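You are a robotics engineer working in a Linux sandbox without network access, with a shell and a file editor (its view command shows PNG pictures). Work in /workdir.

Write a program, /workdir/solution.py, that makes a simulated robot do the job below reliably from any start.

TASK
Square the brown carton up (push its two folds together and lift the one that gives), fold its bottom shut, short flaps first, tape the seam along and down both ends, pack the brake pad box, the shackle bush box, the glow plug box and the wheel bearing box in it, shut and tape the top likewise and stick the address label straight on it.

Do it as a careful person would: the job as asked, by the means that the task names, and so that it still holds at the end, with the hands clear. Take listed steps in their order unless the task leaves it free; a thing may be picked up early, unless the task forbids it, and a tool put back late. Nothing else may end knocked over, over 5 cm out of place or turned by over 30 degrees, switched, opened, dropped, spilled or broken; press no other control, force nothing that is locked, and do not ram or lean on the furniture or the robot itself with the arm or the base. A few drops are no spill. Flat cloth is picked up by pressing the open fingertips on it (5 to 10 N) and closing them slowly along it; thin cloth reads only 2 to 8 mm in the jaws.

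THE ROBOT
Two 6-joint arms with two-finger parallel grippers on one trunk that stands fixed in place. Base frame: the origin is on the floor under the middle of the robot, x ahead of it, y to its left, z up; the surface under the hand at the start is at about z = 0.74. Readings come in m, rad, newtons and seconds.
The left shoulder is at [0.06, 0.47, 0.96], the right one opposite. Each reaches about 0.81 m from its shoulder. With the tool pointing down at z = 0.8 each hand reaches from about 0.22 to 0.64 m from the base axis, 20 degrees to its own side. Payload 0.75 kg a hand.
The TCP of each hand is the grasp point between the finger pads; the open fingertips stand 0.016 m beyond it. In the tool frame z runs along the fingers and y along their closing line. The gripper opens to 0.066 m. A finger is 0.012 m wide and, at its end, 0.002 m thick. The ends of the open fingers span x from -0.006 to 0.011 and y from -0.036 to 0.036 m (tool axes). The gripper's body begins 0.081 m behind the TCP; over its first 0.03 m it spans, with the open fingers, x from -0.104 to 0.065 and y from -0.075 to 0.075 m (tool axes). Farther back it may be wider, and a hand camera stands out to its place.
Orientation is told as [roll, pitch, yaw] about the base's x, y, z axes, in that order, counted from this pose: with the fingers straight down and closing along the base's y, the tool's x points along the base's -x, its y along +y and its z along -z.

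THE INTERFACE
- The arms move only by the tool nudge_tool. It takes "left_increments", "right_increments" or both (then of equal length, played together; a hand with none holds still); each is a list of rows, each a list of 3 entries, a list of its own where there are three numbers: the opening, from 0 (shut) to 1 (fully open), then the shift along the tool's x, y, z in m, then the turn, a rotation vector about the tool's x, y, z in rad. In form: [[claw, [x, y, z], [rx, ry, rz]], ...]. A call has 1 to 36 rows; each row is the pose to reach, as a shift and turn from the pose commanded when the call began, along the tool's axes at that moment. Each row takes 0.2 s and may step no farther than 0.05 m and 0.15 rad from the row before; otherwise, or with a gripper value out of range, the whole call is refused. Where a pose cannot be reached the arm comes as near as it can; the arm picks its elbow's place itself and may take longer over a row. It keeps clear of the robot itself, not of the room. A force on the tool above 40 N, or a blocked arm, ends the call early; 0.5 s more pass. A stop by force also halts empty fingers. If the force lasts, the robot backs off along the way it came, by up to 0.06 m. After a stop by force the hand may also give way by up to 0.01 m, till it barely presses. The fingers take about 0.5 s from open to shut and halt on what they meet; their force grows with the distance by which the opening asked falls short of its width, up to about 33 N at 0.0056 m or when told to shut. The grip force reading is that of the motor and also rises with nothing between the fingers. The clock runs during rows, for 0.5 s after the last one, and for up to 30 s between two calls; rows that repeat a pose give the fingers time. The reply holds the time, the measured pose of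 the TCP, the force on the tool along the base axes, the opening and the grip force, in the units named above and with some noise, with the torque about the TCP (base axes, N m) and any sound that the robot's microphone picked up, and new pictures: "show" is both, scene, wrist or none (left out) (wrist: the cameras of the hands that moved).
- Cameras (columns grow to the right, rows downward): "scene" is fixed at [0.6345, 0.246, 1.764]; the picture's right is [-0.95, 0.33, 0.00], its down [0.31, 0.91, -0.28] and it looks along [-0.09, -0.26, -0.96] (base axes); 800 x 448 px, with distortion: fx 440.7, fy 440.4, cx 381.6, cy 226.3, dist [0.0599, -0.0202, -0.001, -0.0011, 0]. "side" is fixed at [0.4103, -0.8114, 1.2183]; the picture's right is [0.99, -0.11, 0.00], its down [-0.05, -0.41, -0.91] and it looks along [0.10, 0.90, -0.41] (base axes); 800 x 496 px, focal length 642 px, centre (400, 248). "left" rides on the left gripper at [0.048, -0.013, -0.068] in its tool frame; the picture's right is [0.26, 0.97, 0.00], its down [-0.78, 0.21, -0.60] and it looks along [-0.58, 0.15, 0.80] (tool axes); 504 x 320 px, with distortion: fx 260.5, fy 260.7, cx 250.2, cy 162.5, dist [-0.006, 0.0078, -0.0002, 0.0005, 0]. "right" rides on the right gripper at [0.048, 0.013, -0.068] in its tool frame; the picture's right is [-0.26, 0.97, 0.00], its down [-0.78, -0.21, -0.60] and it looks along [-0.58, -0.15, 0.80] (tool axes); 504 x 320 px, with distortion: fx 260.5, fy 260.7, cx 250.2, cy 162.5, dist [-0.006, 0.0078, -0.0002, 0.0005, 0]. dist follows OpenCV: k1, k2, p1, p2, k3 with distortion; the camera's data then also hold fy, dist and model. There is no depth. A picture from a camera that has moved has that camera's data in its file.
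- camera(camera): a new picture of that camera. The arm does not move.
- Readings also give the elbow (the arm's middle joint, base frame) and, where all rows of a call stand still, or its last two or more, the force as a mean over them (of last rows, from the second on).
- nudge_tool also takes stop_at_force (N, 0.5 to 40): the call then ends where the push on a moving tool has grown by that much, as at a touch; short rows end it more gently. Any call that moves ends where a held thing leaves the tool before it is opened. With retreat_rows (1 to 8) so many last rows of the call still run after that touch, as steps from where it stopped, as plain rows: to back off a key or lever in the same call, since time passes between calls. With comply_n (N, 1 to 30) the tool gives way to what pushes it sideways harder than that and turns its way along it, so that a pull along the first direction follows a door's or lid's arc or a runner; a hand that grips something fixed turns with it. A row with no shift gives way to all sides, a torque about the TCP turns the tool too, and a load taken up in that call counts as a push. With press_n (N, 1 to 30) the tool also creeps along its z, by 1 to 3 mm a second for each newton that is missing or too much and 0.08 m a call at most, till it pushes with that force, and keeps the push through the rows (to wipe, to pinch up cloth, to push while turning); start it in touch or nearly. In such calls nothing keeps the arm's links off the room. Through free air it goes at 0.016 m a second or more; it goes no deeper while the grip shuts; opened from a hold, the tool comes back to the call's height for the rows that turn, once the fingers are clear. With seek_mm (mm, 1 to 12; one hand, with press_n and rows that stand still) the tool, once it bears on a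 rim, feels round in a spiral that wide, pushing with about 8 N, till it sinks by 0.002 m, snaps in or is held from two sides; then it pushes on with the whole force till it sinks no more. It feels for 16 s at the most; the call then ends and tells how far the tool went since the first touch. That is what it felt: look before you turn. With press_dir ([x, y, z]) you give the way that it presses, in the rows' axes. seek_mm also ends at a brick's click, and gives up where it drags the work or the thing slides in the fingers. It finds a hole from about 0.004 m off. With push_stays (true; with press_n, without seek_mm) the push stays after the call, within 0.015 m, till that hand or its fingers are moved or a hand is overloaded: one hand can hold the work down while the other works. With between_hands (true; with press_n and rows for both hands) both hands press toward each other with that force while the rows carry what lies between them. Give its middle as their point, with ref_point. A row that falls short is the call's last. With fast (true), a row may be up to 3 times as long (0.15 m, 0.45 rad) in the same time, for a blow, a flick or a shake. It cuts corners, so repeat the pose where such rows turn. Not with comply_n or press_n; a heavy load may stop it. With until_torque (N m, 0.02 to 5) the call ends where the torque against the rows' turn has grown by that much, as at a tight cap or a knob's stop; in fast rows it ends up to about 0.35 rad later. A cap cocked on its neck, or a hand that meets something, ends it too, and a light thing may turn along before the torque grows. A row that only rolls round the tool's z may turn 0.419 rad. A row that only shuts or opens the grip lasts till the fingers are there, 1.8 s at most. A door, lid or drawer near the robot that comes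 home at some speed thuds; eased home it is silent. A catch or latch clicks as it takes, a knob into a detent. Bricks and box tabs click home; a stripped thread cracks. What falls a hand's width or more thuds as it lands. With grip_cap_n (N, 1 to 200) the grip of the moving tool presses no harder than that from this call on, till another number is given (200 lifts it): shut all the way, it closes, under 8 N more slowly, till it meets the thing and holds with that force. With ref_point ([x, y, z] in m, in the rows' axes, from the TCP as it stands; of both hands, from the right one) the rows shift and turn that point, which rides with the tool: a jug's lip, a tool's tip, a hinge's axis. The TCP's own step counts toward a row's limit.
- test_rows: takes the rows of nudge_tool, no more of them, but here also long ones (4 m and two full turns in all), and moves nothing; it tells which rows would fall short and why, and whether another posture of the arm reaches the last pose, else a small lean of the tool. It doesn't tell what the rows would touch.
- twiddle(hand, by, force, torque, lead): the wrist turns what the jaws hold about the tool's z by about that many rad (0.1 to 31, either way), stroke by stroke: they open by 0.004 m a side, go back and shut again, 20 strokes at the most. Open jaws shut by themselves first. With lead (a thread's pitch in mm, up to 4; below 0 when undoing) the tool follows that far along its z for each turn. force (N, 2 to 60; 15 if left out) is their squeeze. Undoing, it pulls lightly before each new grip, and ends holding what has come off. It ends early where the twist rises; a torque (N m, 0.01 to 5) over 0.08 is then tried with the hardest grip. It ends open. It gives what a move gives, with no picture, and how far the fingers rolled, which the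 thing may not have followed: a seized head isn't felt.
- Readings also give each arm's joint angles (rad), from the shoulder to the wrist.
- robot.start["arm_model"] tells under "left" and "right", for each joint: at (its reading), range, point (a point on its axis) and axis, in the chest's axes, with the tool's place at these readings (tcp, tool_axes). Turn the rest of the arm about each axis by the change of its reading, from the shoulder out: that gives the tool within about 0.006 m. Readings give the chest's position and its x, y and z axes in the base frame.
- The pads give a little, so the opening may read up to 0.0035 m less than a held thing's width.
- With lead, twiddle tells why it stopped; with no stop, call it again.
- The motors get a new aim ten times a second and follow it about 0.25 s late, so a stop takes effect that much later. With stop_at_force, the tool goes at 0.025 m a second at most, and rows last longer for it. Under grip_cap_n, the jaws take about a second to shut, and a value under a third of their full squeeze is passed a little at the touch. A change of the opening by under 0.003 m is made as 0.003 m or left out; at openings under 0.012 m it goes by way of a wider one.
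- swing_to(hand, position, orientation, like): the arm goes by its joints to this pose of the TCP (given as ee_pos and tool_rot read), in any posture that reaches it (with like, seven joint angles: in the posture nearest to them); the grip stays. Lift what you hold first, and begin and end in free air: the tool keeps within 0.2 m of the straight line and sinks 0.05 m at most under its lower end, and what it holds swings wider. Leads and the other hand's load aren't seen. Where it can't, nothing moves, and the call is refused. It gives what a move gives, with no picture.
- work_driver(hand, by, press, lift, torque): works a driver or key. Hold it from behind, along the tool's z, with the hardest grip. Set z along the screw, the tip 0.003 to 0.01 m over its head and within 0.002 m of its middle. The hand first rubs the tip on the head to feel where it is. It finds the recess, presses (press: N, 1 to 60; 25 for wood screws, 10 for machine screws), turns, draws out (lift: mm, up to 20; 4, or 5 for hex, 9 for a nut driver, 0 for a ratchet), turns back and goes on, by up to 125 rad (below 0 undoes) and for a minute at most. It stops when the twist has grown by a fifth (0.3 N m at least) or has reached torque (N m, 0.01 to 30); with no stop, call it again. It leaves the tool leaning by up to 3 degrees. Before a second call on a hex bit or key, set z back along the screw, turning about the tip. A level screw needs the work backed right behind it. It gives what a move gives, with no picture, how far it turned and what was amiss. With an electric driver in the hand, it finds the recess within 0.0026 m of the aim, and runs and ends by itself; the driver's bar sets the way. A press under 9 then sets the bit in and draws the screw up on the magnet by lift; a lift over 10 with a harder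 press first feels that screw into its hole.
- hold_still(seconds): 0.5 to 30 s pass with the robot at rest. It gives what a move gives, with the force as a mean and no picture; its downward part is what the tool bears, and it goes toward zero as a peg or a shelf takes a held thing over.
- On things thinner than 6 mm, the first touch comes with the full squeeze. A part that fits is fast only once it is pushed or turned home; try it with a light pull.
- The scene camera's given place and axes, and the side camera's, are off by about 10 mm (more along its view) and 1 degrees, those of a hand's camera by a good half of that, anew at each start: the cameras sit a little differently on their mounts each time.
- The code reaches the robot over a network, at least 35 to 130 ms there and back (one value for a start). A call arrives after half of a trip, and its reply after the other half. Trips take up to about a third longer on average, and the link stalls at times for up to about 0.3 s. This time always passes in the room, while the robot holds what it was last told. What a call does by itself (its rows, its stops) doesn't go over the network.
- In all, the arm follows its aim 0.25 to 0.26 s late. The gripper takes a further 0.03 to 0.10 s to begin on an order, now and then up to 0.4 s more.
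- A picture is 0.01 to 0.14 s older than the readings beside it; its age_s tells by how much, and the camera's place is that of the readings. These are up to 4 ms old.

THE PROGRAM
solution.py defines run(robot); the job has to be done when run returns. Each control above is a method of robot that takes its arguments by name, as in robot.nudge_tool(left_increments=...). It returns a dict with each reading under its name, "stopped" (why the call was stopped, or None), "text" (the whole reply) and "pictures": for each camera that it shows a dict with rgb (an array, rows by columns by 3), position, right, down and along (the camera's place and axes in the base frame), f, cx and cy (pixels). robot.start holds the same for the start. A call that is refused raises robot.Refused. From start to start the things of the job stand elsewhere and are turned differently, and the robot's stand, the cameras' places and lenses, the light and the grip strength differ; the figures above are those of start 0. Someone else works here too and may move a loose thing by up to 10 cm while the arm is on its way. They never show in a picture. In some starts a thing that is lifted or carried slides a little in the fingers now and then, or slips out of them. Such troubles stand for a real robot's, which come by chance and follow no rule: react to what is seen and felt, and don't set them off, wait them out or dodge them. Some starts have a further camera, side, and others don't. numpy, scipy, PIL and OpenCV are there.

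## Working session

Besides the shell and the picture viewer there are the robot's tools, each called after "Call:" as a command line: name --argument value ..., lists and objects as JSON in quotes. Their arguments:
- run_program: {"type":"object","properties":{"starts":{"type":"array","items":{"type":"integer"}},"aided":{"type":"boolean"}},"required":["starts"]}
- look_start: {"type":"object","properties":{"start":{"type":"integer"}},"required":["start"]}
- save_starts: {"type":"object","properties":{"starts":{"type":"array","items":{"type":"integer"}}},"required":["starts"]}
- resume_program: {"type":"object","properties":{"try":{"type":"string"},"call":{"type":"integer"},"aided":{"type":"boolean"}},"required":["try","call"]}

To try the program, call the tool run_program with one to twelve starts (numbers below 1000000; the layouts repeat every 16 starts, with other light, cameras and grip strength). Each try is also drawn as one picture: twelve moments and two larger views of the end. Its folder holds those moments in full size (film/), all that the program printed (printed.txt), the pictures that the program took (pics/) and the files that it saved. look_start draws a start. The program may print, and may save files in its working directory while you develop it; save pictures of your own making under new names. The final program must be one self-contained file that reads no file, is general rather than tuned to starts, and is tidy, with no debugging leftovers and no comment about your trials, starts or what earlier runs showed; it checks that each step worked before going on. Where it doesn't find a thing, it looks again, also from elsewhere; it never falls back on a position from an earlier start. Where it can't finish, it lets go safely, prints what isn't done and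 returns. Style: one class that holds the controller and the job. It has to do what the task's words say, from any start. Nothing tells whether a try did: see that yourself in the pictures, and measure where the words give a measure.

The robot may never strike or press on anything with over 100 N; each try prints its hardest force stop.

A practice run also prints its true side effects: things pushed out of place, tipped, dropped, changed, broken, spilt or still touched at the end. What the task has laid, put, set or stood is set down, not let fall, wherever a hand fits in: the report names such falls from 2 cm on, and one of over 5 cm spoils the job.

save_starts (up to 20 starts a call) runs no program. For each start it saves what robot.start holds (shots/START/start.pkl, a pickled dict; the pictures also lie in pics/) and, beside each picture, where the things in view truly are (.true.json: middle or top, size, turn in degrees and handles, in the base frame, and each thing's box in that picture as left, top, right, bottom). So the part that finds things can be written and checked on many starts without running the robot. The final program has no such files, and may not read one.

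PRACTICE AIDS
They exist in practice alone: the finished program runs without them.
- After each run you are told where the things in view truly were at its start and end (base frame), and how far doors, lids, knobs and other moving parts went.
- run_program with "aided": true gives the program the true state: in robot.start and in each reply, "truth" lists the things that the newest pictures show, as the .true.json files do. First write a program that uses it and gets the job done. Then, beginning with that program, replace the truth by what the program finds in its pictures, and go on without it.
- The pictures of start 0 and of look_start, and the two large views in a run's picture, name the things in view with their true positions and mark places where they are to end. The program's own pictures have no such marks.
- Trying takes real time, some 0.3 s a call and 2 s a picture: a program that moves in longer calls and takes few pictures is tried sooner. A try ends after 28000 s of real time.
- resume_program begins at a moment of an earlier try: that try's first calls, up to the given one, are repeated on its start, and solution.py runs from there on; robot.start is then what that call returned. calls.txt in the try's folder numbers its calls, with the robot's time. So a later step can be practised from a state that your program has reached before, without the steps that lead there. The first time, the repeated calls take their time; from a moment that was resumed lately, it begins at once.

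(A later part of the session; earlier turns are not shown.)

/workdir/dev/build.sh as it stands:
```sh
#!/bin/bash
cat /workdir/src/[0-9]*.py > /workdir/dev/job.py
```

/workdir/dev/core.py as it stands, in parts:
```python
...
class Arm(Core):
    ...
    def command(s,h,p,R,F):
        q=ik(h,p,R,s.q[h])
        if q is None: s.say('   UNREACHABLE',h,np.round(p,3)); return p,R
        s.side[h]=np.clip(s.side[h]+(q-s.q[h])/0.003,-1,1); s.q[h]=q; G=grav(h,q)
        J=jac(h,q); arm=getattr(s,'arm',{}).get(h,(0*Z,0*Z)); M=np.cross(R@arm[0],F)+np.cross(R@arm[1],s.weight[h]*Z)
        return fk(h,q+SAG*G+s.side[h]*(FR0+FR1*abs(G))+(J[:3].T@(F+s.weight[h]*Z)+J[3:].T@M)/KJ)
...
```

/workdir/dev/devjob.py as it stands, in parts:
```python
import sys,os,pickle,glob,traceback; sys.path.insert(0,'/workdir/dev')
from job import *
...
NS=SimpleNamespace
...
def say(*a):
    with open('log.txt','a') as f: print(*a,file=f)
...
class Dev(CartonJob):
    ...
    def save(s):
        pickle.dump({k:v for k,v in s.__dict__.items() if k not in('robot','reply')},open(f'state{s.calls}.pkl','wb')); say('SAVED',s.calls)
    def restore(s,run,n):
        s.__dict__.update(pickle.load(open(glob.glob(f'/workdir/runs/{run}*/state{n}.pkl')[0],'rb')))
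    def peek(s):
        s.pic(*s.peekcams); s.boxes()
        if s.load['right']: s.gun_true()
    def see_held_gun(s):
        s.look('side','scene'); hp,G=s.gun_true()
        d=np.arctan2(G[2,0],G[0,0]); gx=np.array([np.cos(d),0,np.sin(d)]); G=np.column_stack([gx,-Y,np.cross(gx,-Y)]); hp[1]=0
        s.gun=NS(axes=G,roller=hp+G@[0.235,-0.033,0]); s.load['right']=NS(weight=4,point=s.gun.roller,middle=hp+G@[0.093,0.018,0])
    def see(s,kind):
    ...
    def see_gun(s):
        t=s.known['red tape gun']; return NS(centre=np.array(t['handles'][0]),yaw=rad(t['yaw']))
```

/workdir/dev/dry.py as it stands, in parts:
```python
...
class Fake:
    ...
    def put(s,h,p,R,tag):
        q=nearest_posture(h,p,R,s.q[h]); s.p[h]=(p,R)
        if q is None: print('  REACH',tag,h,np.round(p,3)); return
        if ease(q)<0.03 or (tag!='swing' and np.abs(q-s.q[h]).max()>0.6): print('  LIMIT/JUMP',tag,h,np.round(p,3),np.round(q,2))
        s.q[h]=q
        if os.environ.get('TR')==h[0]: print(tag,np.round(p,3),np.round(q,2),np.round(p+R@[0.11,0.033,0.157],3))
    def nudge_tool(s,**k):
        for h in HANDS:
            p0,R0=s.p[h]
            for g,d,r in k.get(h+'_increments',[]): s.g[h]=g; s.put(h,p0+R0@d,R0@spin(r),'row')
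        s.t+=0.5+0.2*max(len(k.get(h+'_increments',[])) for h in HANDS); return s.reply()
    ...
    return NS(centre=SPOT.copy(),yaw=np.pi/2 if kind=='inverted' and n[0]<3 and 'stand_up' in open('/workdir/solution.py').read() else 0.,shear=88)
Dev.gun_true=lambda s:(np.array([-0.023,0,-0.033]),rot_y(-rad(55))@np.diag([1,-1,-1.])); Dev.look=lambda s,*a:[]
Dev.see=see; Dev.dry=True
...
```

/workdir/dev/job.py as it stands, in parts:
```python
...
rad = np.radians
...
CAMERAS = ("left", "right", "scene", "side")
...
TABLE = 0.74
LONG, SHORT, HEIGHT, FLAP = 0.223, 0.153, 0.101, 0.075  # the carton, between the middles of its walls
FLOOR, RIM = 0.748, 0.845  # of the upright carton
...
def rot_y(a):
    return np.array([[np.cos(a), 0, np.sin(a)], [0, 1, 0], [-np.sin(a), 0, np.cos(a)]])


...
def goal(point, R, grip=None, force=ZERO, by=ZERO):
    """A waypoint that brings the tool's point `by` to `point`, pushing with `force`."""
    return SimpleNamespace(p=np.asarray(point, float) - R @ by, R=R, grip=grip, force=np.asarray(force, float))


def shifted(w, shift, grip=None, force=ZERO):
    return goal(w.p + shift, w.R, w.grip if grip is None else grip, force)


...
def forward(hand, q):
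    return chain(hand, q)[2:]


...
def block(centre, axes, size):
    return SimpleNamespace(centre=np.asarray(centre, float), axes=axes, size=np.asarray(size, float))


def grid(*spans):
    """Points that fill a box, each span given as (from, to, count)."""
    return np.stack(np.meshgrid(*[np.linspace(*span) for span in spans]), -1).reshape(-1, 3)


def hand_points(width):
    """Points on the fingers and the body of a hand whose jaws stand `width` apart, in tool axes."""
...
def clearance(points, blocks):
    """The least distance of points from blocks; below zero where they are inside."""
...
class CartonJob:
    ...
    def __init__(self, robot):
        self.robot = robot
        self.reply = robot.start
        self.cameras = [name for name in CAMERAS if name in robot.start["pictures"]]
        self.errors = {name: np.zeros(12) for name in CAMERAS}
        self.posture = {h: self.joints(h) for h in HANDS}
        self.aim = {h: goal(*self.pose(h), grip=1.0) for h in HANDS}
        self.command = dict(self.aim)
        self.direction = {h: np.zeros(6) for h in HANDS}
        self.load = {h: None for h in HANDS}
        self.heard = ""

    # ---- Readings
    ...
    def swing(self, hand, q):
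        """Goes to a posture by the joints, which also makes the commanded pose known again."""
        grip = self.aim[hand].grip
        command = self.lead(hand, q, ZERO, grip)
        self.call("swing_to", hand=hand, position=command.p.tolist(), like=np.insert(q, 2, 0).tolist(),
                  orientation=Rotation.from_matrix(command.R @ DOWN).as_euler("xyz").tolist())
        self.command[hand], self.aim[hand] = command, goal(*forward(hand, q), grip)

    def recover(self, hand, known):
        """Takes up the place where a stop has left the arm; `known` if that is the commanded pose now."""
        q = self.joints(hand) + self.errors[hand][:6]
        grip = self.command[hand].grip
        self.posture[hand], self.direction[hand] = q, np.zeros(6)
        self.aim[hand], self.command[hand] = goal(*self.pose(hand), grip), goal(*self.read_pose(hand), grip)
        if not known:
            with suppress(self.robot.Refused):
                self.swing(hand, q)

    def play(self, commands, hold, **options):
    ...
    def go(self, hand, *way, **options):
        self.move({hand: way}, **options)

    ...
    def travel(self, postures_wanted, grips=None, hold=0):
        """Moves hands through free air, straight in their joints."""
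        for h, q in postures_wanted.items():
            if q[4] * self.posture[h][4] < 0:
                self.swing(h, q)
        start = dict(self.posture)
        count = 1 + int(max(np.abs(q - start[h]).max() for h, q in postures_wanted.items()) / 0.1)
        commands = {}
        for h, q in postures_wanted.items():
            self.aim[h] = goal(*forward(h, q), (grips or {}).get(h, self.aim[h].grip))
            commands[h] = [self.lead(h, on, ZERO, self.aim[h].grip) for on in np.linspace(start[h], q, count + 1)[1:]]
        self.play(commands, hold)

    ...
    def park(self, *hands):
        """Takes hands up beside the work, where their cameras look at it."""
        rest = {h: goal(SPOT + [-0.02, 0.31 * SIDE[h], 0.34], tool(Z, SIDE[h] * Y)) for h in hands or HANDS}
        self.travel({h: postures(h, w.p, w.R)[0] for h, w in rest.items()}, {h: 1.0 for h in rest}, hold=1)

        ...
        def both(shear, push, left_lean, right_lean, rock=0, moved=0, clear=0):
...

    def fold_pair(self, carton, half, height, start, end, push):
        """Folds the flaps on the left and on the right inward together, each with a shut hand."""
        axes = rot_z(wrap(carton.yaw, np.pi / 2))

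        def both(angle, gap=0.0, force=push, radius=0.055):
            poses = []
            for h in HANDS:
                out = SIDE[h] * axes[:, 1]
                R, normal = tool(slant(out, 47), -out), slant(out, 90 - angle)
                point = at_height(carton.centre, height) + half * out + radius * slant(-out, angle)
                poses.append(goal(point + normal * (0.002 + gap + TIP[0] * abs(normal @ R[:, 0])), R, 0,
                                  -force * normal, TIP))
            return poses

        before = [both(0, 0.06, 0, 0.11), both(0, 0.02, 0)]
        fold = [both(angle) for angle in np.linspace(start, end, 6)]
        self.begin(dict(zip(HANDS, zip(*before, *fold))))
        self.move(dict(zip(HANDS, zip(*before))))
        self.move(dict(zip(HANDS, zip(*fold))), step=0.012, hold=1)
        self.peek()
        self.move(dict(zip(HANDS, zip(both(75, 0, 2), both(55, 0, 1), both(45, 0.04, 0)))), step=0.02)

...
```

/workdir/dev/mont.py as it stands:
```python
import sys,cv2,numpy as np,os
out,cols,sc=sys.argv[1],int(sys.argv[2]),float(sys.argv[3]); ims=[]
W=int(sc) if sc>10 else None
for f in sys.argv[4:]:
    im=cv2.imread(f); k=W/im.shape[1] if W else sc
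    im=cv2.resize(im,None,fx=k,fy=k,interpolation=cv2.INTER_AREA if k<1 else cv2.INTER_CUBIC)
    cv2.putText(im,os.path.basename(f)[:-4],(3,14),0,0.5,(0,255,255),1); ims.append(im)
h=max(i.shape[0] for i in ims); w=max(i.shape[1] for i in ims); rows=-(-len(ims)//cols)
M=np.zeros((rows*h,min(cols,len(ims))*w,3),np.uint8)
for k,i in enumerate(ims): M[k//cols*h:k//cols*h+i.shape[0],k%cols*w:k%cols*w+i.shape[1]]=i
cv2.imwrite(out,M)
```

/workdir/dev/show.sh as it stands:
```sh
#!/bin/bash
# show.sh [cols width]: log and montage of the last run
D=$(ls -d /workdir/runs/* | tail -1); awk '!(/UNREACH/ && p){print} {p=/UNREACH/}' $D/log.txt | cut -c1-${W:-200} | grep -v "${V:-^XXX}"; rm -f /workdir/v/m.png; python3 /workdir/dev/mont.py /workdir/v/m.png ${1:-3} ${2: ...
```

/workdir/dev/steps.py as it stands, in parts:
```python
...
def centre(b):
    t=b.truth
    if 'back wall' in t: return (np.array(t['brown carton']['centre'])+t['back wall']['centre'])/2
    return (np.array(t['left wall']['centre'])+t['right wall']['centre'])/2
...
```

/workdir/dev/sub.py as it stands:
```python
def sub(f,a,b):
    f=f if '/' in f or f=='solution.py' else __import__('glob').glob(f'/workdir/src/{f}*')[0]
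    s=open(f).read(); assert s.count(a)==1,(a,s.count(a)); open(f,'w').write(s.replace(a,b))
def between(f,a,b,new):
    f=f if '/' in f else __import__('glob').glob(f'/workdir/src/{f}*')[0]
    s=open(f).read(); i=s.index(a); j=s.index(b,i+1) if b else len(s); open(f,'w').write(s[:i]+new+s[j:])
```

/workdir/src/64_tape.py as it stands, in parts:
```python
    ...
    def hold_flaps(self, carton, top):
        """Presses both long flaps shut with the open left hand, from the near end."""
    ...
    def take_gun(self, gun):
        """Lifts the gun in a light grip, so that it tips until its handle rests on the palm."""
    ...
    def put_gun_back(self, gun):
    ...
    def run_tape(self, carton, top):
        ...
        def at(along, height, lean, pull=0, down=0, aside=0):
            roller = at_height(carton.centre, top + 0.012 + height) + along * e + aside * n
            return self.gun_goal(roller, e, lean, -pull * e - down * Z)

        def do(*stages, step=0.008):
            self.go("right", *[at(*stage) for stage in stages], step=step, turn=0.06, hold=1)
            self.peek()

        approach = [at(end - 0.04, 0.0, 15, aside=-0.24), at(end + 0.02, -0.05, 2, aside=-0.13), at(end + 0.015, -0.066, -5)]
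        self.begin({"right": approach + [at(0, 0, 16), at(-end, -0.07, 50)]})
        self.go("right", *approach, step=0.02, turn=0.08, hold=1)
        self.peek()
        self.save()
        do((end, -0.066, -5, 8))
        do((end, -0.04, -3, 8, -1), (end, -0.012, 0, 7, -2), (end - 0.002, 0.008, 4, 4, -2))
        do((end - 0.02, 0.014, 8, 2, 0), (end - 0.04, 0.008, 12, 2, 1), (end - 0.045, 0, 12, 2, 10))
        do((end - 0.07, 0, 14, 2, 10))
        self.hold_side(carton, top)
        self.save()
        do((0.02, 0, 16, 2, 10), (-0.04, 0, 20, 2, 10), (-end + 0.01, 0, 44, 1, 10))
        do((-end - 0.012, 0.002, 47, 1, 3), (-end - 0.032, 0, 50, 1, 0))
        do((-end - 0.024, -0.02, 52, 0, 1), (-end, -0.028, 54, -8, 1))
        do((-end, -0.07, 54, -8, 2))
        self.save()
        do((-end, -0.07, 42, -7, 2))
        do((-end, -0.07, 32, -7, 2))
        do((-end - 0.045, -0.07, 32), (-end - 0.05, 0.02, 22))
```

Call:
resume_program --try "095_start12" --call 291 --aided true

```text
start 12: the program ran to its end; ended at 737 s after 93 calls; force stops 0; side effects: none; picture: runs/096_start12/film.png
truly, at the start (base frame, m): brown carton middle [0.455, -0.025, 0.742], turned -90.0 degrees; brake pad box middle [0.33, 0.177, 0.759], turned -94.0 degrees; brown carton inside top [0.41, -0.025, 0.818], turned -90.0 degrees; shackle bush box middle [0.678, 0.224, 0.76], turned 68.0 degrees; glow plug box middle [0.415, 0.177, 0.752], turned -91.0 degrees; wheel bearing box middle [0.542, 0.268, 0.751], turned 94.0 degrees; address label middle [0.39, 0.317, 0.815], turned -90.0 degrees; brown carton front bottom flap middle [0.366, -0.025, 0.742], turned to 0.0 degrees (shut 90.0, open 0.0); brown carton left bottom flap middle [0.37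, 0.01, 0.748], turned to 0.0 degrees (shut 90.0, open 0.0); brown carton back bottom flap middle [0.366, -0.175, 0.751], turned to 0.0 degrees (shut 90.0, open 0.0); brown carton left wall middle [0.455, 0.01, 0.748], turned to 2.0 degrees (shut 90.0, open 0.0); brown carton back wall middle [0.455, -0.175, 0.751], turned to 178.0 degrees (shut 90.0, open 0.0); brown carton right bottom flap middle [0.37, -0.21, 0.744], turned to -0.0 degrees (shut 90.0, open 0.0); brown carton right wall middle [0.455, -0.21, 0.744], turned to 2.0 degrees (shut 90.0, open 0.0); brown carton left top flap middle [0.54, 0.01, 0.748], turned to 0.0 degrees (shut 90.0, open 0.0); brown carton front top flap middle [0.544, -0.025, 0.742], turned to 0.0 degrees (shut 90.0, open 0.0)
truly, at the end (base frame, m): brown carton middle [0.37, -0.216, 0.792], turned 164.0 degrees; brake pad box middle [0.36, -0.137, 0.765], turned 76.0 degrees; shackle bush box middle [0.414, -0.15, 0.767], turned 76.0 degrees; glow plug box middle [0.39, -0.144, 0.819], turned 78.0 degrees; wheel bearing box middle [0.389, -0.148, 0.796], turned 77.0 degrees; address label middle [0.39, 0.317, 0.815], turned -90.0 degrees; brown carton front top flap middle [0.361, -0.246, 0.865], turned to -54.5 degrees (shut 90.0, open 0.0); brown carton back top flap middle [0.413, -0.037, 0.866], turned to -53.8 degrees (shut 90.0, open 0.0); seventeen millimetre socket middle [0.317, -0.479, 0.76], turned -90.0 degrees; fifteen millimetre socket middle [0.317, -0.535, 0.76], turned -90.0 degrees; label feeder middle [0.416, 0.317, 0.777], turned -90.0 degrees; red tape gun middle [0.463, -0.385, 0.769], turned 0.0 degrees; nineteen millimetre socket middle [0.317, -0.591, 0.761], turned -90.0 degrees; brown carton back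 wall middle [0.405, -0.066, 0.792], turned to 92.6 degrees (shut 90.0, open 0.0); thirteen millimetre socket middle [0.317, -0.647, 0.759], turned -90.0 degrees; brown carton left top flap middle [0.458, -0.162, 0.841], turned to 87.9 degrees (shut 90.0, open 0.0)
truly, parts that move: brown carton front bottom flap turns from 90 (shut) to 0 (open) degrees: 0 at the start, 0 to 90.1 on the way, 90 at the end; brown carton left bottom flap turns from 90 (shut) to 0 (open) degrees: 0 at the start, 0 to 89.8 on the way, 89.7 at the end; brown carton back bottom flap turns from 90 (shut) to 0 (open) degrees: 0 at the start, 0 to 90.1 on the way, 90 at the end; brown carton left wall turns from 90 (shut) to 0 (open) degrees: 2 at the start, 2 to 87.4 on the way, 87.4 at the end; brown carton back wall turns from 90 (shut) to 0 (open) degrees: 178 at the start, 92.6 to 178 on the way, 92.6 at the end; brown carton right bottom flap turns from 90 (shut) to 0 (open) degrees: -0 at the start, -0 to 89.8 on the way, 89.7 at the end; brown carton right wall turns from 90 (shut) to 0 (open) degrees: 2 at the start, 2 to 87.4 on the way, 87.4 at the end; brown carton left top flap turns from 90 (shut) to 0 (open) degrees: 0 at the start, 0 to 160 on the way, 87.9 at the end
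```

```bash
cd /workdir; V="park\|pick\|set_down" W=170 bash dev/show.sh 5 380
```

```text
wheel bearing box [ 0.  0. -1.] [-0.07   0.998  0.   ] [ 0.005 -0.     0.009] 1
     carton [ 0.384 -0.202  0.792] long [-1.   -0.02 -0.  ] up [-0. -0.  1.] shear 88.0 ft=-55 lt=-0 rt=-0 res 0.001
      brake [0.355, -0.205, 0.765] 91 t6 shack [0.411, -0.203, 0.766] 92 t7 glow  [0.415, 0.177, 0.752] -91 t0 wheel [0.542, 0.268, 0.751] 94 t0
     carton [ 0.383 -0.202  0.792] long [-1.   -0.01 -0.  ] up [-0. -0.  1.] shear 87.4 bb=90 fb=90 lb=90 rb=90 bt=-54 ft=-55 rt=-0 res 0.001
      brake [0.355, -0.205, 0.765] 91 t6 shack [0.411, -0.203, 0.766] 92 t7 glow  [0.415, 0.177, 0.752] -91 t0 wheel [0.344, 0.021, 0.751] -90 t0
      brake [0.355, -0.205, 0.765] 91 t6 shack [0.411, -0.203, 0.766] 92 t7 glow  [0.415, 0.177, 0.752] -91 t0 wheel [0.343, 0.021, 0.751] -90 t0
wheel bearing box [ 0.  0. -1.] [ 0. -1.  0.] [0.005 0.    0.011] 1
     carton [ 0.383 -0.201  0.792] long [-1.   -0.01 -0.  ] up [-0. -0.  1.] shear 87.4 bb=90 fb=90 lb=90 rb=90 bt=-54 rt=-0 res 0.001
      brake [0.355, -0.205, 0.765] 91 t6 shack [0.411, -0.203, 0.766] 92 t7 glow  [0.415, 0.177, 0.752] -91 t0 wheel [0.34, 0.021, 0.751] -90 t0
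     carton [ 0.383 -0.202  0.792] long [-1.   -0.01 -0.  ] up [-0. -0.  1.] shear 87.4 bb=90 fb=90 lb=90 rb=90 bt=-54 ft=-55 res 0.001
      brake [0.355, -0.205, 0.765] 91 t6 shack [0.411, -0.203, 0.766] 92 t7 glow  [0.415, 0.177, 0.752] -91 t0 wheel [0.386, -0.208, 0.799] 90 t2
     carton [ 0.384 -0.201  0.793] long [-1.   -0.02 -0.  ] up [-0. -0.  1.] shear 88.0 bt=-54 ft=-55 lt=-0 rt=-0 res 0.001
      brake [0.355, -0.205, 0.765] 91 t6 shack [0.411, -0.203, 0.766] 92 t7 glow  [0.415, 0.177, 0.752] -91 t0 wheel [0.385, -0.208, 0.797] 90 t3
SAVED 321
glow plug box [ 0.  0. -1.] [0.017 1.    0.   ] [0.005 0.    0.008] 0.8787878787878787
     carton [ 0.383 -0.202  0.793] long [-1.   -0.01 -0.  ] up [-0. -0.  1.] shear 87.4 bb=90 bt=-54 ft=-55 rt=-0 res 0.001
      brake [0.355, -0.205, 0.765] 91 t6 shack [0.411, -0.203, 0.766] 92 t7 glow  [0.415, 0.177, 0.752] -91 t0 wheel [0.385, -0.208, 0.797] 90 t3
     carton [ 0.383 -0.202  0.792] long [-1.   -0.01 -0.  ] up [-0. -0.  1.] shear 87.4 bb=90 fb=90 lb=90 rb=90 bt=-54 ft=-55 rt=-0 res 0.001
      brake [0.355, -0.205, 0.765] 91 t6 shack [0.411, -0.203, 0.766] 92 t7 glow  [0.346, 0.017, 0.752] 90 t0 wheel [0.385, -0.208, 0.797] 90 t3
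      brake [0.355, -0.205, 0.765] 91 t6 shack [0.411, -0.203, 0.766] 92 t7 glow  [0.347, 0.017, 0.752] 90 t0 wheel [0.385, -0.208, 0.797] 90 t3
glow plug box [ 0.  0. -1.] [-0. -1.  0.] [ 0.005 -0.     0.012] 0.8787878787878787
     carton [ 0.383 -0.201  0.792] long [-1.   -0.01 -0.  ] up [-0. -0.  1.] shear 87.4 bb=90 fb=90 lb=90 rb=90 bt=-54 rt=-0 res 0.001
      brake [0.355, -0.205, 0.765] 91 t6 shack [0.411, -0.203, 0.766] 92 t7 glow  [0.346, 0.017, 0.752] 90 t0 wheel [0.385, -0.208, 0.797] 90 t3
     carton [ 0.383 -0.202  0.792] long [-1.   -0.01  0.  ] up [ 0. -0.  1.] shear 87.4 bb=90 fb=90 lb=90 rb=90 bt=-54 ft=-55 lt=-0 res 0.001
      brake [0.355, -0.205, 0.765] 91 t6 shack [0.411, -0.203, 0.766] 92 t7 glow  [0.386, -0.204, 0.821] 91 t0 wheel [0.385, -0.208, 0.797] 90 t3
     carton [ 0.384 -0.201  0.793] long [-1.   -0.02 -0.  ] up [-0. -0.  1.] shear 88.0 bt=-54 ft=-55 lt=-0 rt=-0 res 0.001
      brake [0.355, -0.205, 0.765] 91 t6 shack [0.411, -0.203, 0.766] 92 t7 glow  [0.385, -0.204, 0.82] 92 t3 wheel [0.385, -0.208, 0.796] 90 t3
SAVED 349
351 t692 drag r:[0.386,-0.179,0.965] e[-1,1,0] F[-4,-3,-1] o0.066
352 t693 drag r:[0.386,-0.157,0.824] e[-1,-2,-1] F[2,1,2] o0.066
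353 t696 drag r:[0.404,-0.08,0.824] e[2,-5,-1] F[-6,-10,4] o0.066
354 t698 drag r:[0.392,-0.111,0.965] e[1,3,0] F[0,1,-3] o0.066
     carton [ 0.383 -0.141  0.793] long [-0.97  0.25  0.  ] up [-0. -0.  1.] shear 88.0 bt=-54 ft=-55 lt=-0 rt=-0 res 0.001
      brake [0.354, -0.137, 0.765] 75 t6 shack [0.409, -0.15, 0.766] 76 t7 glow  [0.384, -0.144, 0.819] 76 t3 wheel [0.383, -0.147, 0.796] 75 t3
SAVED 360
361 t711 fold_short_top r:[0.543,-0.179,0.964] e[-2,0,-1] F[-10,-6,-2] o0.033
362 t712 fold_short_top r:[0.531,-0.177,0.907] e[0,-2,1] F[10,6,1] o0.033
363 t715 fold_short_top r:[0.483,-0.162,0.826] e[2,-1,2] F[1,0,6] o0.066
     carton [ 0.383 -0.141  0.792] long [-0.97  0.26  0.  ] up [0. 0. 1.] shear 87.4 bb=90 fb=90 lb=90 rb=90 bt=-54 ft=-55 lt=126 res 0.001
      brake [0.354, -0.137, 0.765] 75 t6 shack [0.409, -0.15, 0.766] 76 t7 glow  [0.384, -0.144, 0.819] 76 t3 wheel [0.383, -0.148, 0.796] 75 t3
365 t716 fold_short_top r:[0.478,-0.16,0.823] e[2,0,-1] F[10,4,-2] o0.039
!! 366 stopped in row 3 (right hand): the held thing left the tool; the commanded pose is now the measured one stopped in row 3 (right hand): the held thing left the tool
367 t720 fold_short_top r:[0.486,-0.159,0.827] e[-2,4,3] F[-8,-4,-2] o0.014
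     carton [ 0.38  -0.138  0.792] long [-0.97  0.26  0.  ] up [ 0. -0.  1.] shear 87.4 bb=90 fb=90 lb=90 rb=90 bt=-54 ft=-54 lt=160 res 0.001
      brake [0.353, -0.135, 0.765] 77 t6 shack [0.406, -0.147, 0.766] 76 t5 glow  [0.382, -0.142, 0.819] 78 t3 wheel [0.381, -0.145, 0.796] 77 t3
369 t721 fold_short_top r:[0.482,-0.16,0.967] e[-1,2,12] F[0,1,-2] o0.060
     carton [ 0.379 -0.138  0.792] long [-0.97  0.26  0.  ] up [ 0. -0.  1.] shear 87.4 bb=90 fb=90 lb=90 bt=-54 ft=-54 lt=88 rt=-0 res 0.001
      brake [0.353, -0.135, 0.765] 77 t6 shack [0.406, -0.147, 0.766] 76 t6 glow  [0.382, -0.141, 0.819] 78 t3 wheel [0.381, -0.145, 0.796] 77 t3
371 t724 fold_short_top r:[0.22,-0.094,0.974] e[-2,0,8] F[3,5,1] o0.033
372 t725 fold_short_top r:[0.237,-0.097,0.912] e[0,2,6] F[0,0,2] o0.033
373 t728 fold_short_top r:[0.292,-0.108,0.835] e[4,3,11] F[0,2,4] o0.066
     carton [ 0.38  -0.138  0.792] long [-0.97  0.26 -0.  ] up [-0. -0.  1.] shear 87.4 bb=90 fb=90 lb=90 rb=90 bt=-54 ft=-54 lt=88 rt=113 res 0.001
      brake [0.354, -0.134, 0.765] 77 t6 shack [0.407, -0.146, 0.766] 76 t6 glow  [0.383, -0.141, 0.819] 78 t3 wheel [0.382, -0.145, 0.796] 77 t3
375 t729 fold_short_top r:[0.293,-0.109,0.833] e[0,3,9] F[-6,-6,2] o0.041
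376 t730 fold_short_top r:[0.289,-0.109,0.833] e[7,1,9] F[6,6,-3] o0.020
!! 377 stopped in row 2 (right hand): the held thing left the tool; the commanded pose is now the measured one stopped in row 2 (right hand): the held thing left the tool
     carton [ 0.387 -0.141  0.792] long [-0.96  0.27 -0.  ] up [-0. -0.  1.] shear 87.4 bb=90 fb=90 lb=90 rb=90 bt=-54 ft=-54 lt=88 rt=158 res 0.001
      brake [0.36, -0.137, 0.765] 76 t6 shack [0.414, -0.15, 0.767] 76 t3 glow  [0.39, -0.144, 0.819] 78 t3 wheel [0.389, -0.148, 0.796] 77 t3
379 t734 fold_short_top r:[0.285,-0.109,0.965] e[-1,2,10] F[1,1,-2] o0.059
     carton [ 0.387 -0.141  0.792] long [-0.96  0.27 -0.  ] up [-0. -0.  1.] shear 87.4 bt=-54 ft=-54 lt=88 res 0.001
      brake [0.36, -0.137, 0.765] 76 t6 shack [0.414, -0.15, 0.767] 76 t3 glow  [0.39, -0.144, 0.819] 78 t3 wheel [0.389, -0.148, 0.796] 77 t3
SAVED 384
```

View /workdir/v/m.png

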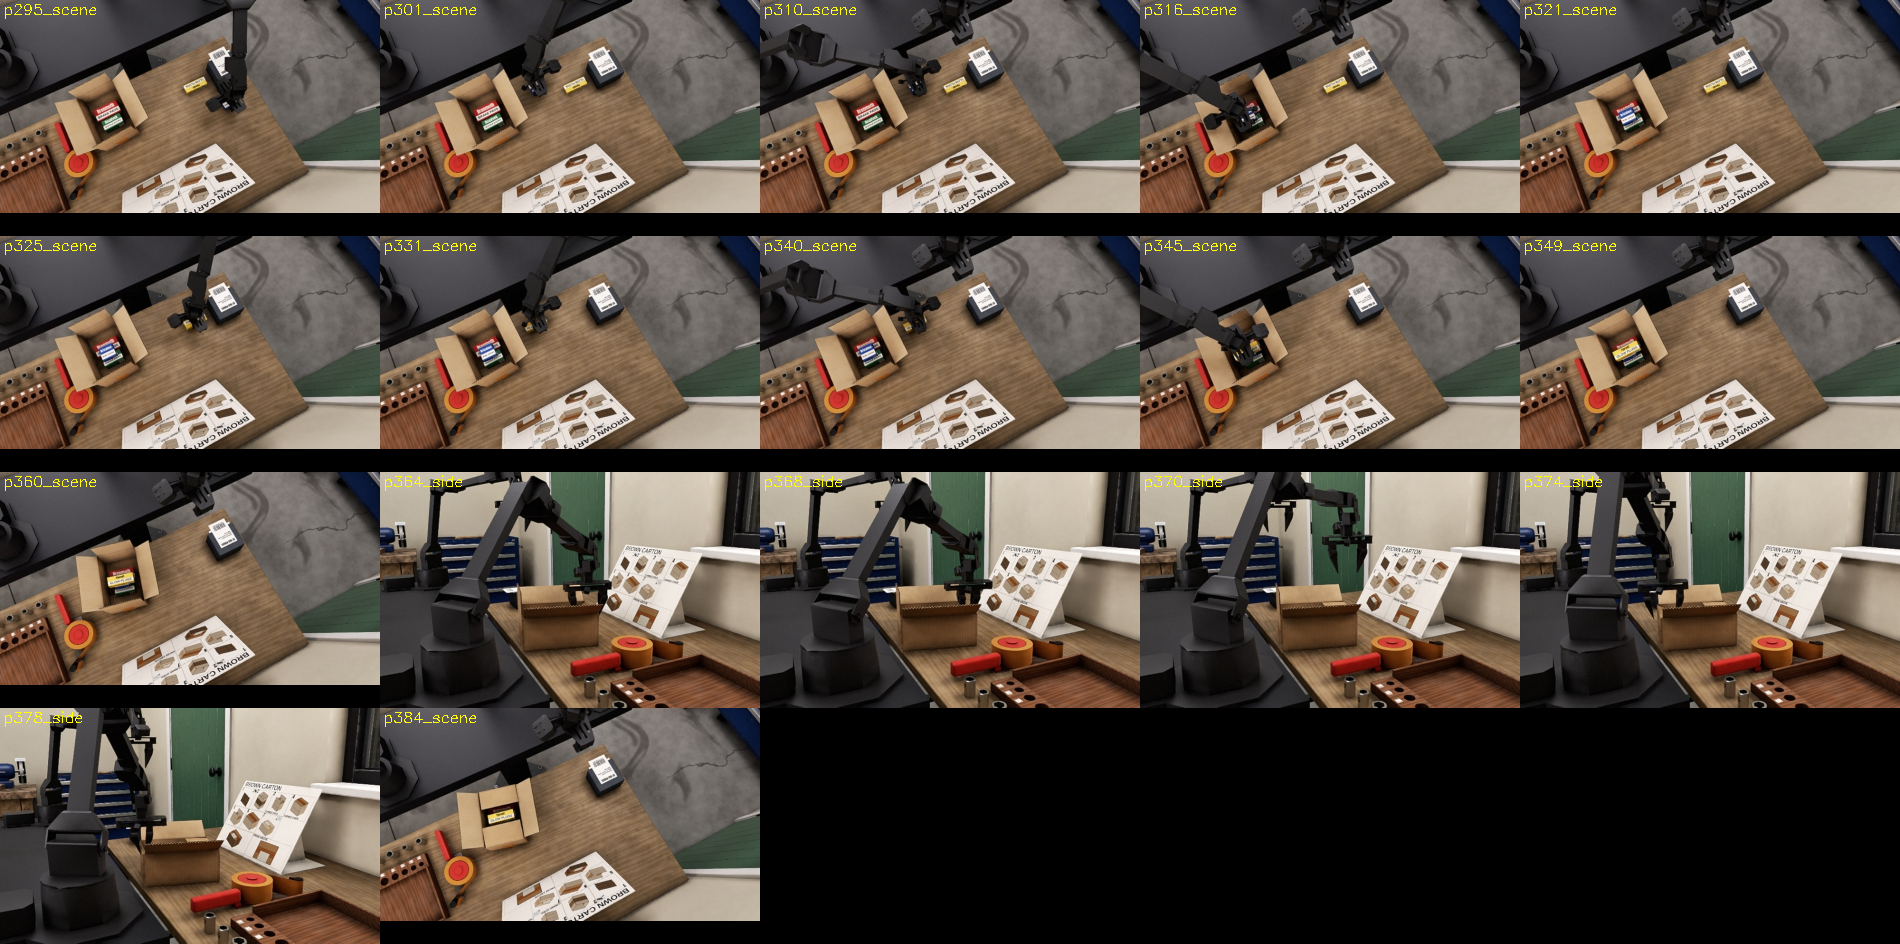

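```bash
cd /workdir; python3 - <<'E'
import sys; sys.path.insert(0,'dev')
from sub import *
sub('62',"def fold_pair(self, carton, half, height, start, end, push):","def fold_pair(self, carton, half, height, spread, end, push):")
sub('62',"before = [both(0, 0.06, 0, 0.11), both(0, 0.02, 0)]","before = [both(0, spread + 0.04, 0, 0.11), both(0, spread + 0.02, 0, 0.055 - spread / 3)]")
sub('62',"np.linspace(start, end, 6)","np.linspace(0, end, 6)")
sub('40',"""        if not known:
            with suppress(self.robot.Refused):
                self.swing(hand, q)
""","""        self.adrift.add(hand)
        if not known:
            with suppress(self.robot.Refused):
                self.swing(hand, q)
""")
sub('40',"""        self.command[hand], self.aim[hand] = command, goal(*forward(hand, q), grip)
""","""        self.command[hand], self.aim[hand] = command, goal(*forward(hand, q), grip)
        self.adrift.discard(hand)
""")
sub('40',"""            if q[4] * self.posture[h][4] < 0:
                self.swing(h, q)
""","""            if h in self.adrift:
                with suppress(self.robot.Refused):
                    self.swing(h, self.posture[h])
            if q[4] * self.posture[h][4] < 0:
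                self.swing(h, q)
""")
sub('40',"        self.heard = \"\"\n","        self.adrift = set()  # hands whose commanded pose is known only roughly\n        self.heard = \"\"\n")
sub('64',"at(end + 0.02, -0.05, 2, aside=-0.13), at(end + 0.015, -0.066, -5)]","at(end + 0.02, -0.04, 2, aside=-0.13), at(end + 0.015, -0.054, -5)]")
sub('64',"do((end, -0.066, -5, 8))","do((end, -0.054, -5, 8))")
sub('64',"(end, -0.04, -3, 8, -1)","(end, -0.035, -3, 8, -1)")
s=open('src/64_tape.py').read().replace('-0.07, 5','-0.058, 5').replace('-0.07, 4','-0.058, 4').replace('-0.07, 3','-0.058, 3'); open('src/64_tape.py','w').write(s)
E
cat > solution.py <<'E'
import sys; sys.path.insert(0,'/workdir/dev')
from devjob import *
def run(robot):
    j=Dev(robot); j.restore('096',384); c=NS(centre=np.array([0.391,-0.141,TABLE]),yaw=rad(-15.7)); j.peekcams=('side',); j.adrift={'right'}
    j.fold_pair(c,SHORT/2,RIM,0.06,90,6); j.park(); c2=j.see('upright'); j.save()
    if not getattr(j,'dry',0): c=c2; c.centre[0]+=0.004
    j.hold_flaps(c,RIM+0.002); j.peek(); j.save()
    g=j.see_gun(); j.take_gun(g); j.see_held_gun(); j.save()
    j.run_tape(c,RIM+0.002)
    j.put_gun_back(g); j.go('left',shifted(j.aim['left'],0.06*Z+0.04*Y)); j.park(); j.showcams=CAMERAS; j.see('closed'); j.save(); say(j.heard)
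E
python3 - <<'E'
s=open('/workdir/dev/dry.py').read()
s=s.replace("        if os.environ.get('TR')==h[0]: print(tag,np.round(p,3),np.round(q,2),np.round(p+R@[0.11,0.033,0.157],3))",
"""        if os.environ.get('TR')==h[0]:
            H=p+hand_points(0.02)@R.T; d=rad(53); gx=np.array([np.cos(d),0,np.sin(d)]); G=np.column_stack([gx,-Y,np.cross(gx,-Y)]); a=np.linspace(0,6.28,20)
            P=np.vstack([grid((-0.06,0.067,8),(-0.012,0.012,2),(-0.015,0.015,2)),grid((0.07,0.247,10),(-0.045,-0.02,2),(-0.029,0.029,2))]+[np.c_[0.126+0.053*np.cos(a),0.026+0.053*np.sin(a),z+0*a] for z in(-0.029,0.029)])
            P=p+(P@G.T+[-0.014,0,-0.03])@R.T; B=[block([0,0,0.43],np.eye(3),[0.4,2,0.8])]; C=[block([0.06,-0.47,0.88],np.eye(3),[0.16,0.16,0.2])]
            print(tag,np.round(p,3),np.round(q,2),'roller',np.round(p+R@[0.129,0.033,0.156],3),'plat %.3f %.3f base %.3f xmax %.3f %.3f zmin %.3f'%(clearance(H,B),clearance(P,B),clearance(H,C),H[:,0].max(),P[:,0].max(),P[:,2].min()))""")
s=s.replace("Dev.gun_true=lambda s:(np.array([-0.023,0,-0.033]),rot_y(-rad(55))","Dev.gun_true=lambda s:(np.array([-0.014,0,-0.030]),rot_y(-rad(53))")
open('/workdir/dev/dry.py','w').write(s)
E
bash dev/build.sh; python3 dev/dry.py; TR=r python3 dev/dry.py v 2>&1 | grep -A150 "take_gun" | grep -A400 "SAVED\|run_tape" | awk 'NR%4==0 || !/^row/' | cut -c1-190 | grep -v "^ *$"| head -70
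```

```text
dry ok 125
401 t48 run_tape r:[0.391,-0.382,1.075] e[1,0,12] F[0,0,0] o0.000 
row [ 0.425 -0.361  1.06 ] [ 0.03 -0.18  1.91  0.6   1.1  -1.62] roller [ 0.441 -0.383  0.857] plat 0.271 0.224 base 0.207 xmax 0.470 0.529 zmin 0.840
row [ 0.489 -0.32   1.04 ] [ 0.11  0.1   1.64  0.59  1.14 -1.49] roller [ 0.483 -0.337  0.836] plat 0.299 0.264 base 0.264 xmax 0.544 0.583 zmin 0.820
row [ 0.536 -0.265  1.026] [ 0.21  0.33  1.35  0.57  1.19 -1.32] roller [ 0.513 -0.277  0.822] plat 0.327 0.295 base 0.312 xmax 0.597 0.623 zmin 0.808
row [ 0.566 -0.196  1.017] [ 0.32  0.55  1.04  0.55  1.26 -1.13] roller [ 0.53  -0.204  0.815] plat 0.346 0.313 base 0.353 xmax 0.631 0.647 zmin 0.802
402 t52 run_tape r:[0.578,-0.181,1.024] e[1,5,20] F[0,0,0] o0.000 
403 t53 run_tape r:[0.539,-0.153,1.029] e[-22,28,25] F[0,0,0] o0.000 
row [ 0.527 -0.15   1.042] [ 0.42  0.49  1.07  0.56  1.26 -1.  ] roller [ 0.482 -0.151  0.842] plat 0.337 0.264 base 0.344 xmax 0.596 0.604 zmin 0.829
row [ 0.52  -0.151  1.069] [ 0.44  0.42  1.08  0.52  1.25 -0.99] roller [ 0.487 -0.154  0.867] plat 0.346 0.271 base 0.342 xmax 0.583 0.602 zmin 0.854
row [ 0.512 -0.157  1.092] [ 0.46  0.34  1.14  0.46  1.19 -1.  ] roller [ 0.5   -0.164  0.887] plat 0.352 0.287 base 0.337 xmax 0.568 0.604 zmin 0.873
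404 t56 run_tape r:[0.515,-0.159,1.1] e[-14,14,28] F[0,0,0] o0.000 
row [ 0.507 -0.157  1.092] [ 0.47  0.31  1.18  0.44  1.16 -1.  ] roller [ 0.499 -0.165  0.888] plat 0.348 0.286 base 0.332 xmax 0.561 0.600 zmin 0.873
row [ 0.487 -0.155  1.094] [ 0.51  0.22  1.31  0.39  1.07 -1.  ] roller [ 0.493 -0.169  0.89 ] plat 0.334 0.281 base 0.314 xmax 0.536 0.586 zmin 0.875
row [ 0.461 -0.149  1.087] [ 0.57  0.13  1.46  0.34  0.96 -0.98] roller [ 0.478 -0.166  0.883] plat 0.310 0.265 base 0.292 xmax 0.506 0.565 zmin 0.868
row [ 0.448 -0.147  1.06 ] [ 0.6   0.12  1.55  0.32  0.91 -0.98] roller [ 0.461 -0.17   0.857] plat 0.285 0.243 base 0.274 xmax 0.495 0.551 zmin 0.840
405 t59 run_tape r:[0.451,-0.149,1.066] e[-9,5,2] F[0,0,0] o0.000 
row [ 0.442 -0.146  1.06 ] [ 0.61  0.11  1.57  0.3   0.89 -0.96] roller [ 0.456 -0.17   0.856] plat 0.281 0.238 base 0.270 xmax 0.488 0.545 zmin 0.840
row [ 0.418 -0.139  1.059] [ 0.67  0.05  1.65  0.25  0.83 -0.89] roller [ 0.437 -0.164  0.856] plat 0.266 0.219 base 0.255 xmax 0.461 0.523 zmin 0.839
406 t61 run_tape r:[0.421,-0.141,1.064] e[-9,4,0] F[0,0,0] o0.000 
407 t62 hold_side l:[0.35,-0.122,0.918] e[-1,-3,26] F[0,0,0] o0.000 
408 t63 hold_side l:[0.379,-0.033,0.912] e[3,-1,21] F[0,0,0] o0.000 
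410 t76 hold_side l:[0.422,-0.052,0.901] e[5,-3,13] F[0,0,0] o0.000 
411 t79 hold_side l:[0.404,-0.063,0.823] e[-7,8,-33] F[0,0,0] o0.000 
row [ 0.411 -0.138  1.059] [ 0.69  0.03  1.67  0.23  0.82 -0.87] roller [ 0.431 -0.162  0.856] plat 0.263 0.213 base 0.251 xmax 0.454 0.517 zmin 0.839
row [ 0.384 -0.131  1.058] [ 0.76 -0.03  1.75  0.16  0.77 -0.78] roller [ 0.409 -0.156  0.856] plat 0.250 0.191 base 0.238 xmax 0.425 0.492 zmin 0.839
row [ 0.356 -0.123  1.058] [ 0.84 -0.08  1.82  0.06  0.73 -0.66] roller [ 0.387 -0.149  0.857] plat 0.239 0.169 base 0.227 xmax 0.396 0.466 zmin 0.840
row [ 0.328 -0.116  1.058] [ 0.94 -0.12  1.88 -0.06  0.7  -0.51] roller [ 0.365 -0.142  0.857] plat 0.231 0.147 base 0.220 xmax 0.366 0.440 zmin 0.840
row [ 0.3   -0.108  1.056] [ 1.05 -0.16  1.93 -0.22  0.68 -0.31] roller [ 0.345 -0.135  0.858] plat 0.223 0.128 base 0.216 xmax 0.335 0.415 zmin 0.841
row [ 0.271 -0.1    1.051] [ 1.19 -0.18  1.99 -0.48  0.67 -0.04] roller [ 0.333 -0.129  0.858] plat 0.211 0.114 base 0.214 xmax 0.301 0.393 zmin 0.840
row [ 0.243 -0.091  1.043] [ 1.33 -0.17  2.03 -0.73  0.71  0.23] roller [ 0.319 -0.124  0.856] plat 0.196 0.098 base 0.217 xmax 0.266 0.370 zmin 0.838
row [ 0.213 -0.082  1.036] [ 1.47 -0.14  2.06 -0.92  0.8   0.44] roller [ 0.305 -0.117  0.856] plat 0.182 0.083 base 0.221 xmax 0.234 0.345 zmin 0.838
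row [ 0.183 -0.072  1.032] [ 1.6  -0.1   2.06 -1.06  0.9   0.6 ] roller [ 0.289 -0.109  0.86 ] plat 0.171 0.070 base 0.227 xmax 0.204 0.319 zmin 0.843
row [ 0.16  -0.062  1.034] [ 1.7  -0.05  2.03 -1.13  0.99  0.69] roller [ 0.275 -0.097  0.868] plat 0.167 0.064 base 0.236 xmax 0.181 0.300 zmin 0.851
413 t87 run_tape r:[0.163,-0.068,1.026] e[-6,3,-1] F[0,0,0] o0.000 
row [ 0.145 -0.057  1.038] [ 1.75 -0.03  2.01 -1.16  1.04  0.71] roller [ 0.269 -0.09   0.878] plat 0.167 0.066 base 0.238 xmax 0.167 0.294 zmin 0.860
row [ 0.117 -0.047  1.04 ] [ 1.85  0.03  1.97 -1.22  1.14  0.75] roller [ 0.254 -0.08   0.891] plat 0.162 0.066 base 0.242 xmax 0.139 0.278 zmin 0.873
414 t89 run_tape r:[0.109,-0.049,1.029] e[-4,7,15] F[0,0,0] o0.000 
row [ 0.107 -0.046  1.012] [ 1.89  0.1   2.01 -1.28  1.17  0.83] roller [ 0.252 -0.082  0.873] plat 0.132 0.050 base 0.231 xmax 0.129 0.276 zmin 0.855
row [ 0.149 -0.057  0.993] [ 1.79  0.13  2.08 -1.38  1.15  0.85] roller [ 0.305 -0.106  0.869] plat 0.111 0.071 base 0.213 xmax 0.171 0.329 zmin 0.852
415 t92 run_tape r:[0.156,-0.066,0.984] e[23,-4,7] F[0,0,0] o0.000 
row [ 0.149 -0.057  0.985] [ 1.79  0.15  2.09 -1.38  1.14  0.87] roller [ 0.305 -0.106  0.861] plat 0.103 0.063 base 0.211 xmax 0.171 0.329 zmin 0.844
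row [ 0.148 -0.057  0.96 ] [ 1.79  0.2   2.12 -1.41  1.12  0.96] roller [ 0.303 -0.106  0.834] plat 0.079 0.040 base 0.206 xmax 0.170 0.327 zmin 0.817
416 t93 run_tape r:[0.156,-0.066,0.952] e[22,-5,5] F[0,0,0] o0.000 
```

Call:
resume_program --try "096_start12" --call 384 --aided true

```text
start 12: the program ran to its end; ended at 873 s after 68 calls; force stops 0; side effects: none; picture: runs/097_start12/film.png
truly, at the start (base frame, m): brown carton middle [0.455, -0.025, 0.742], turned -90.0 degrees; brake pad box middle [0.33, 0.177, 0.759], turned -94.0 degrees; brown carton inside top [0.41, -0.025, 0.818], turned -90.0 degrees; shackle bush box middle [0.678, 0.224, 0.76], turned 68.0 degrees; glow plug box middle [0.415, 0.177, 0.752], turned -91.0 degrees; wheel bearing box middle [0.542, 0.268, 0.751], turned 94.0 degrees; address label middle [0.39, 0.317, 0.815], turned -90.0 degrees; brown carton front bottom flap middle [0.366, -0.025, 0.742], turned to 0.0 degrees (shut 90.0, open 0.0); brown carton left bottom flap middle [0.37, 0.01, 0.748], turned to 0.0 degrees (shut 90.0, open 0.0); brown carton back bottom flap middle [0.366, -0.175, 0.751], turned to 0.0 degrees (shut 90.0, open 0.0); brown carton left wall middle [0.455, 0.01, 0.748], turned to 2.0 degrees (shut 90.0, open 0.0); brown carton back wall middle [0.455, -0.175, 0.751], turned to 178.0 degrees (shut 90.0, open 0.0); brown carton right bottom flap middle [0.37, -0.21, 0.744], turned to -0.0 degrees (shut 90.0, open 0.0); brown carton right wall middle [0.455, -0.21, 0.744], turned to 2.0 degrees (shut 90.0, open 0.0); brown carton left top flap middle [0.54, 0.01, 0.748], turned to 0.0 degrees (shut 90.0, open 0.0); brown carton front top flap middle [0.544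, -0.025, 0.742], turned to 0.0 degrees (shut 90.0, open 0.0)
truly, at the end (base frame, m): brown carton middle [0.345, -0.13, 0.792], turned 145.0 degrees; address label middle [0.39, 0.317, 0.815], turned -90.0 degrees; brown carton right top flap middle [0.328, -0.023, 0.839], turned to 90.2 degrees (shut 90.0, open 0.0); brown carton back top flap middle [0.408, -0.034, 0.843], turned to 90.3 degrees (shut 90.0, open 0.0); seventeen millimetre socket middle [0.317, -0.479, 0.76], turned -90.0 degrees; fifteen millimetre socket middle [0.317, -0.535, 0.76], turned -90.0 degrees; red tape gun middle [0.465, -0.388, 0.769], turned -2.0 degrees; label feeder middle [0.416, 0.317, 0.777], turned -90.0 degrees; brown carton right wall middle [0.296, -0.002, 0.792], turned to 88.7 degrees (shut 90.0, open 0.0); brown carton back wall middle [0.43, -0.002, 0.792], turned to 91.3 degrees (shut 90.0, open 0.0); nineteen millimetre socket middle [0.317, -0.591, 0.761], turned -90.0 degrees; brown carton front top flap middle [0.367, -0.099, 0.843], turned to 90.0 degrees (shut 90.0, open 0.0); brown carton left top flap middle [0.447, -0.109, 0.839], turned to 90.4 degrees (shut 90.0, open 0.0); thirteen millimetre socket middle [0.317, -0.647, 0.759], turned -90.0 degrees; call-out tray middle [0.502, -0.627, 0.76], turned -90.0 degrees; twenty-two millimetre socket middle [0.317, -0.703, 0.762], turned -90.0 degrees
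truly, parts that move: brown carton front bottom flap turns from 90 (shut) to 0 (open) degrees: 0 at the start, 0 to 90.1 on the way, 90 at the end; brown carton left bottom flap turns from 90 (shut) to 0 (open) degrees: 0 at the start, 0 to 89.8 on the way, 89.7 at the end; brown carton back bottom flap turns from 90 (shut) to 0 (open) degrees: 0 at the start, 0 to 90 on the way, 90 at the end; brown carton left wall turns from 90 (shut) to 0 (open) degrees: 2 at the start, 2 to 88.7 on the way, 88.7 at the end; brown carton back wall turns from 90 (shut) to 0 (open) degrees: 178 at the start, 91.3 to 178 on the way, 91.3 at the end; brown carton right bottom flap turns from 90 (shut) to 0 (open) degrees: -0 at the start, -0 to 89.8 on the way, 89.7 at the end; brown carton right wall turns from 90 (shut) to 0 (open) degrees: 2 at the start, 2 to 88.7 on the way, 88.7 at the end; brown carton left top flap turns from 90 (shut) to 0 (open) degrees: 0 at the start, 0 to 160 on the way, 90.4 at the end
```

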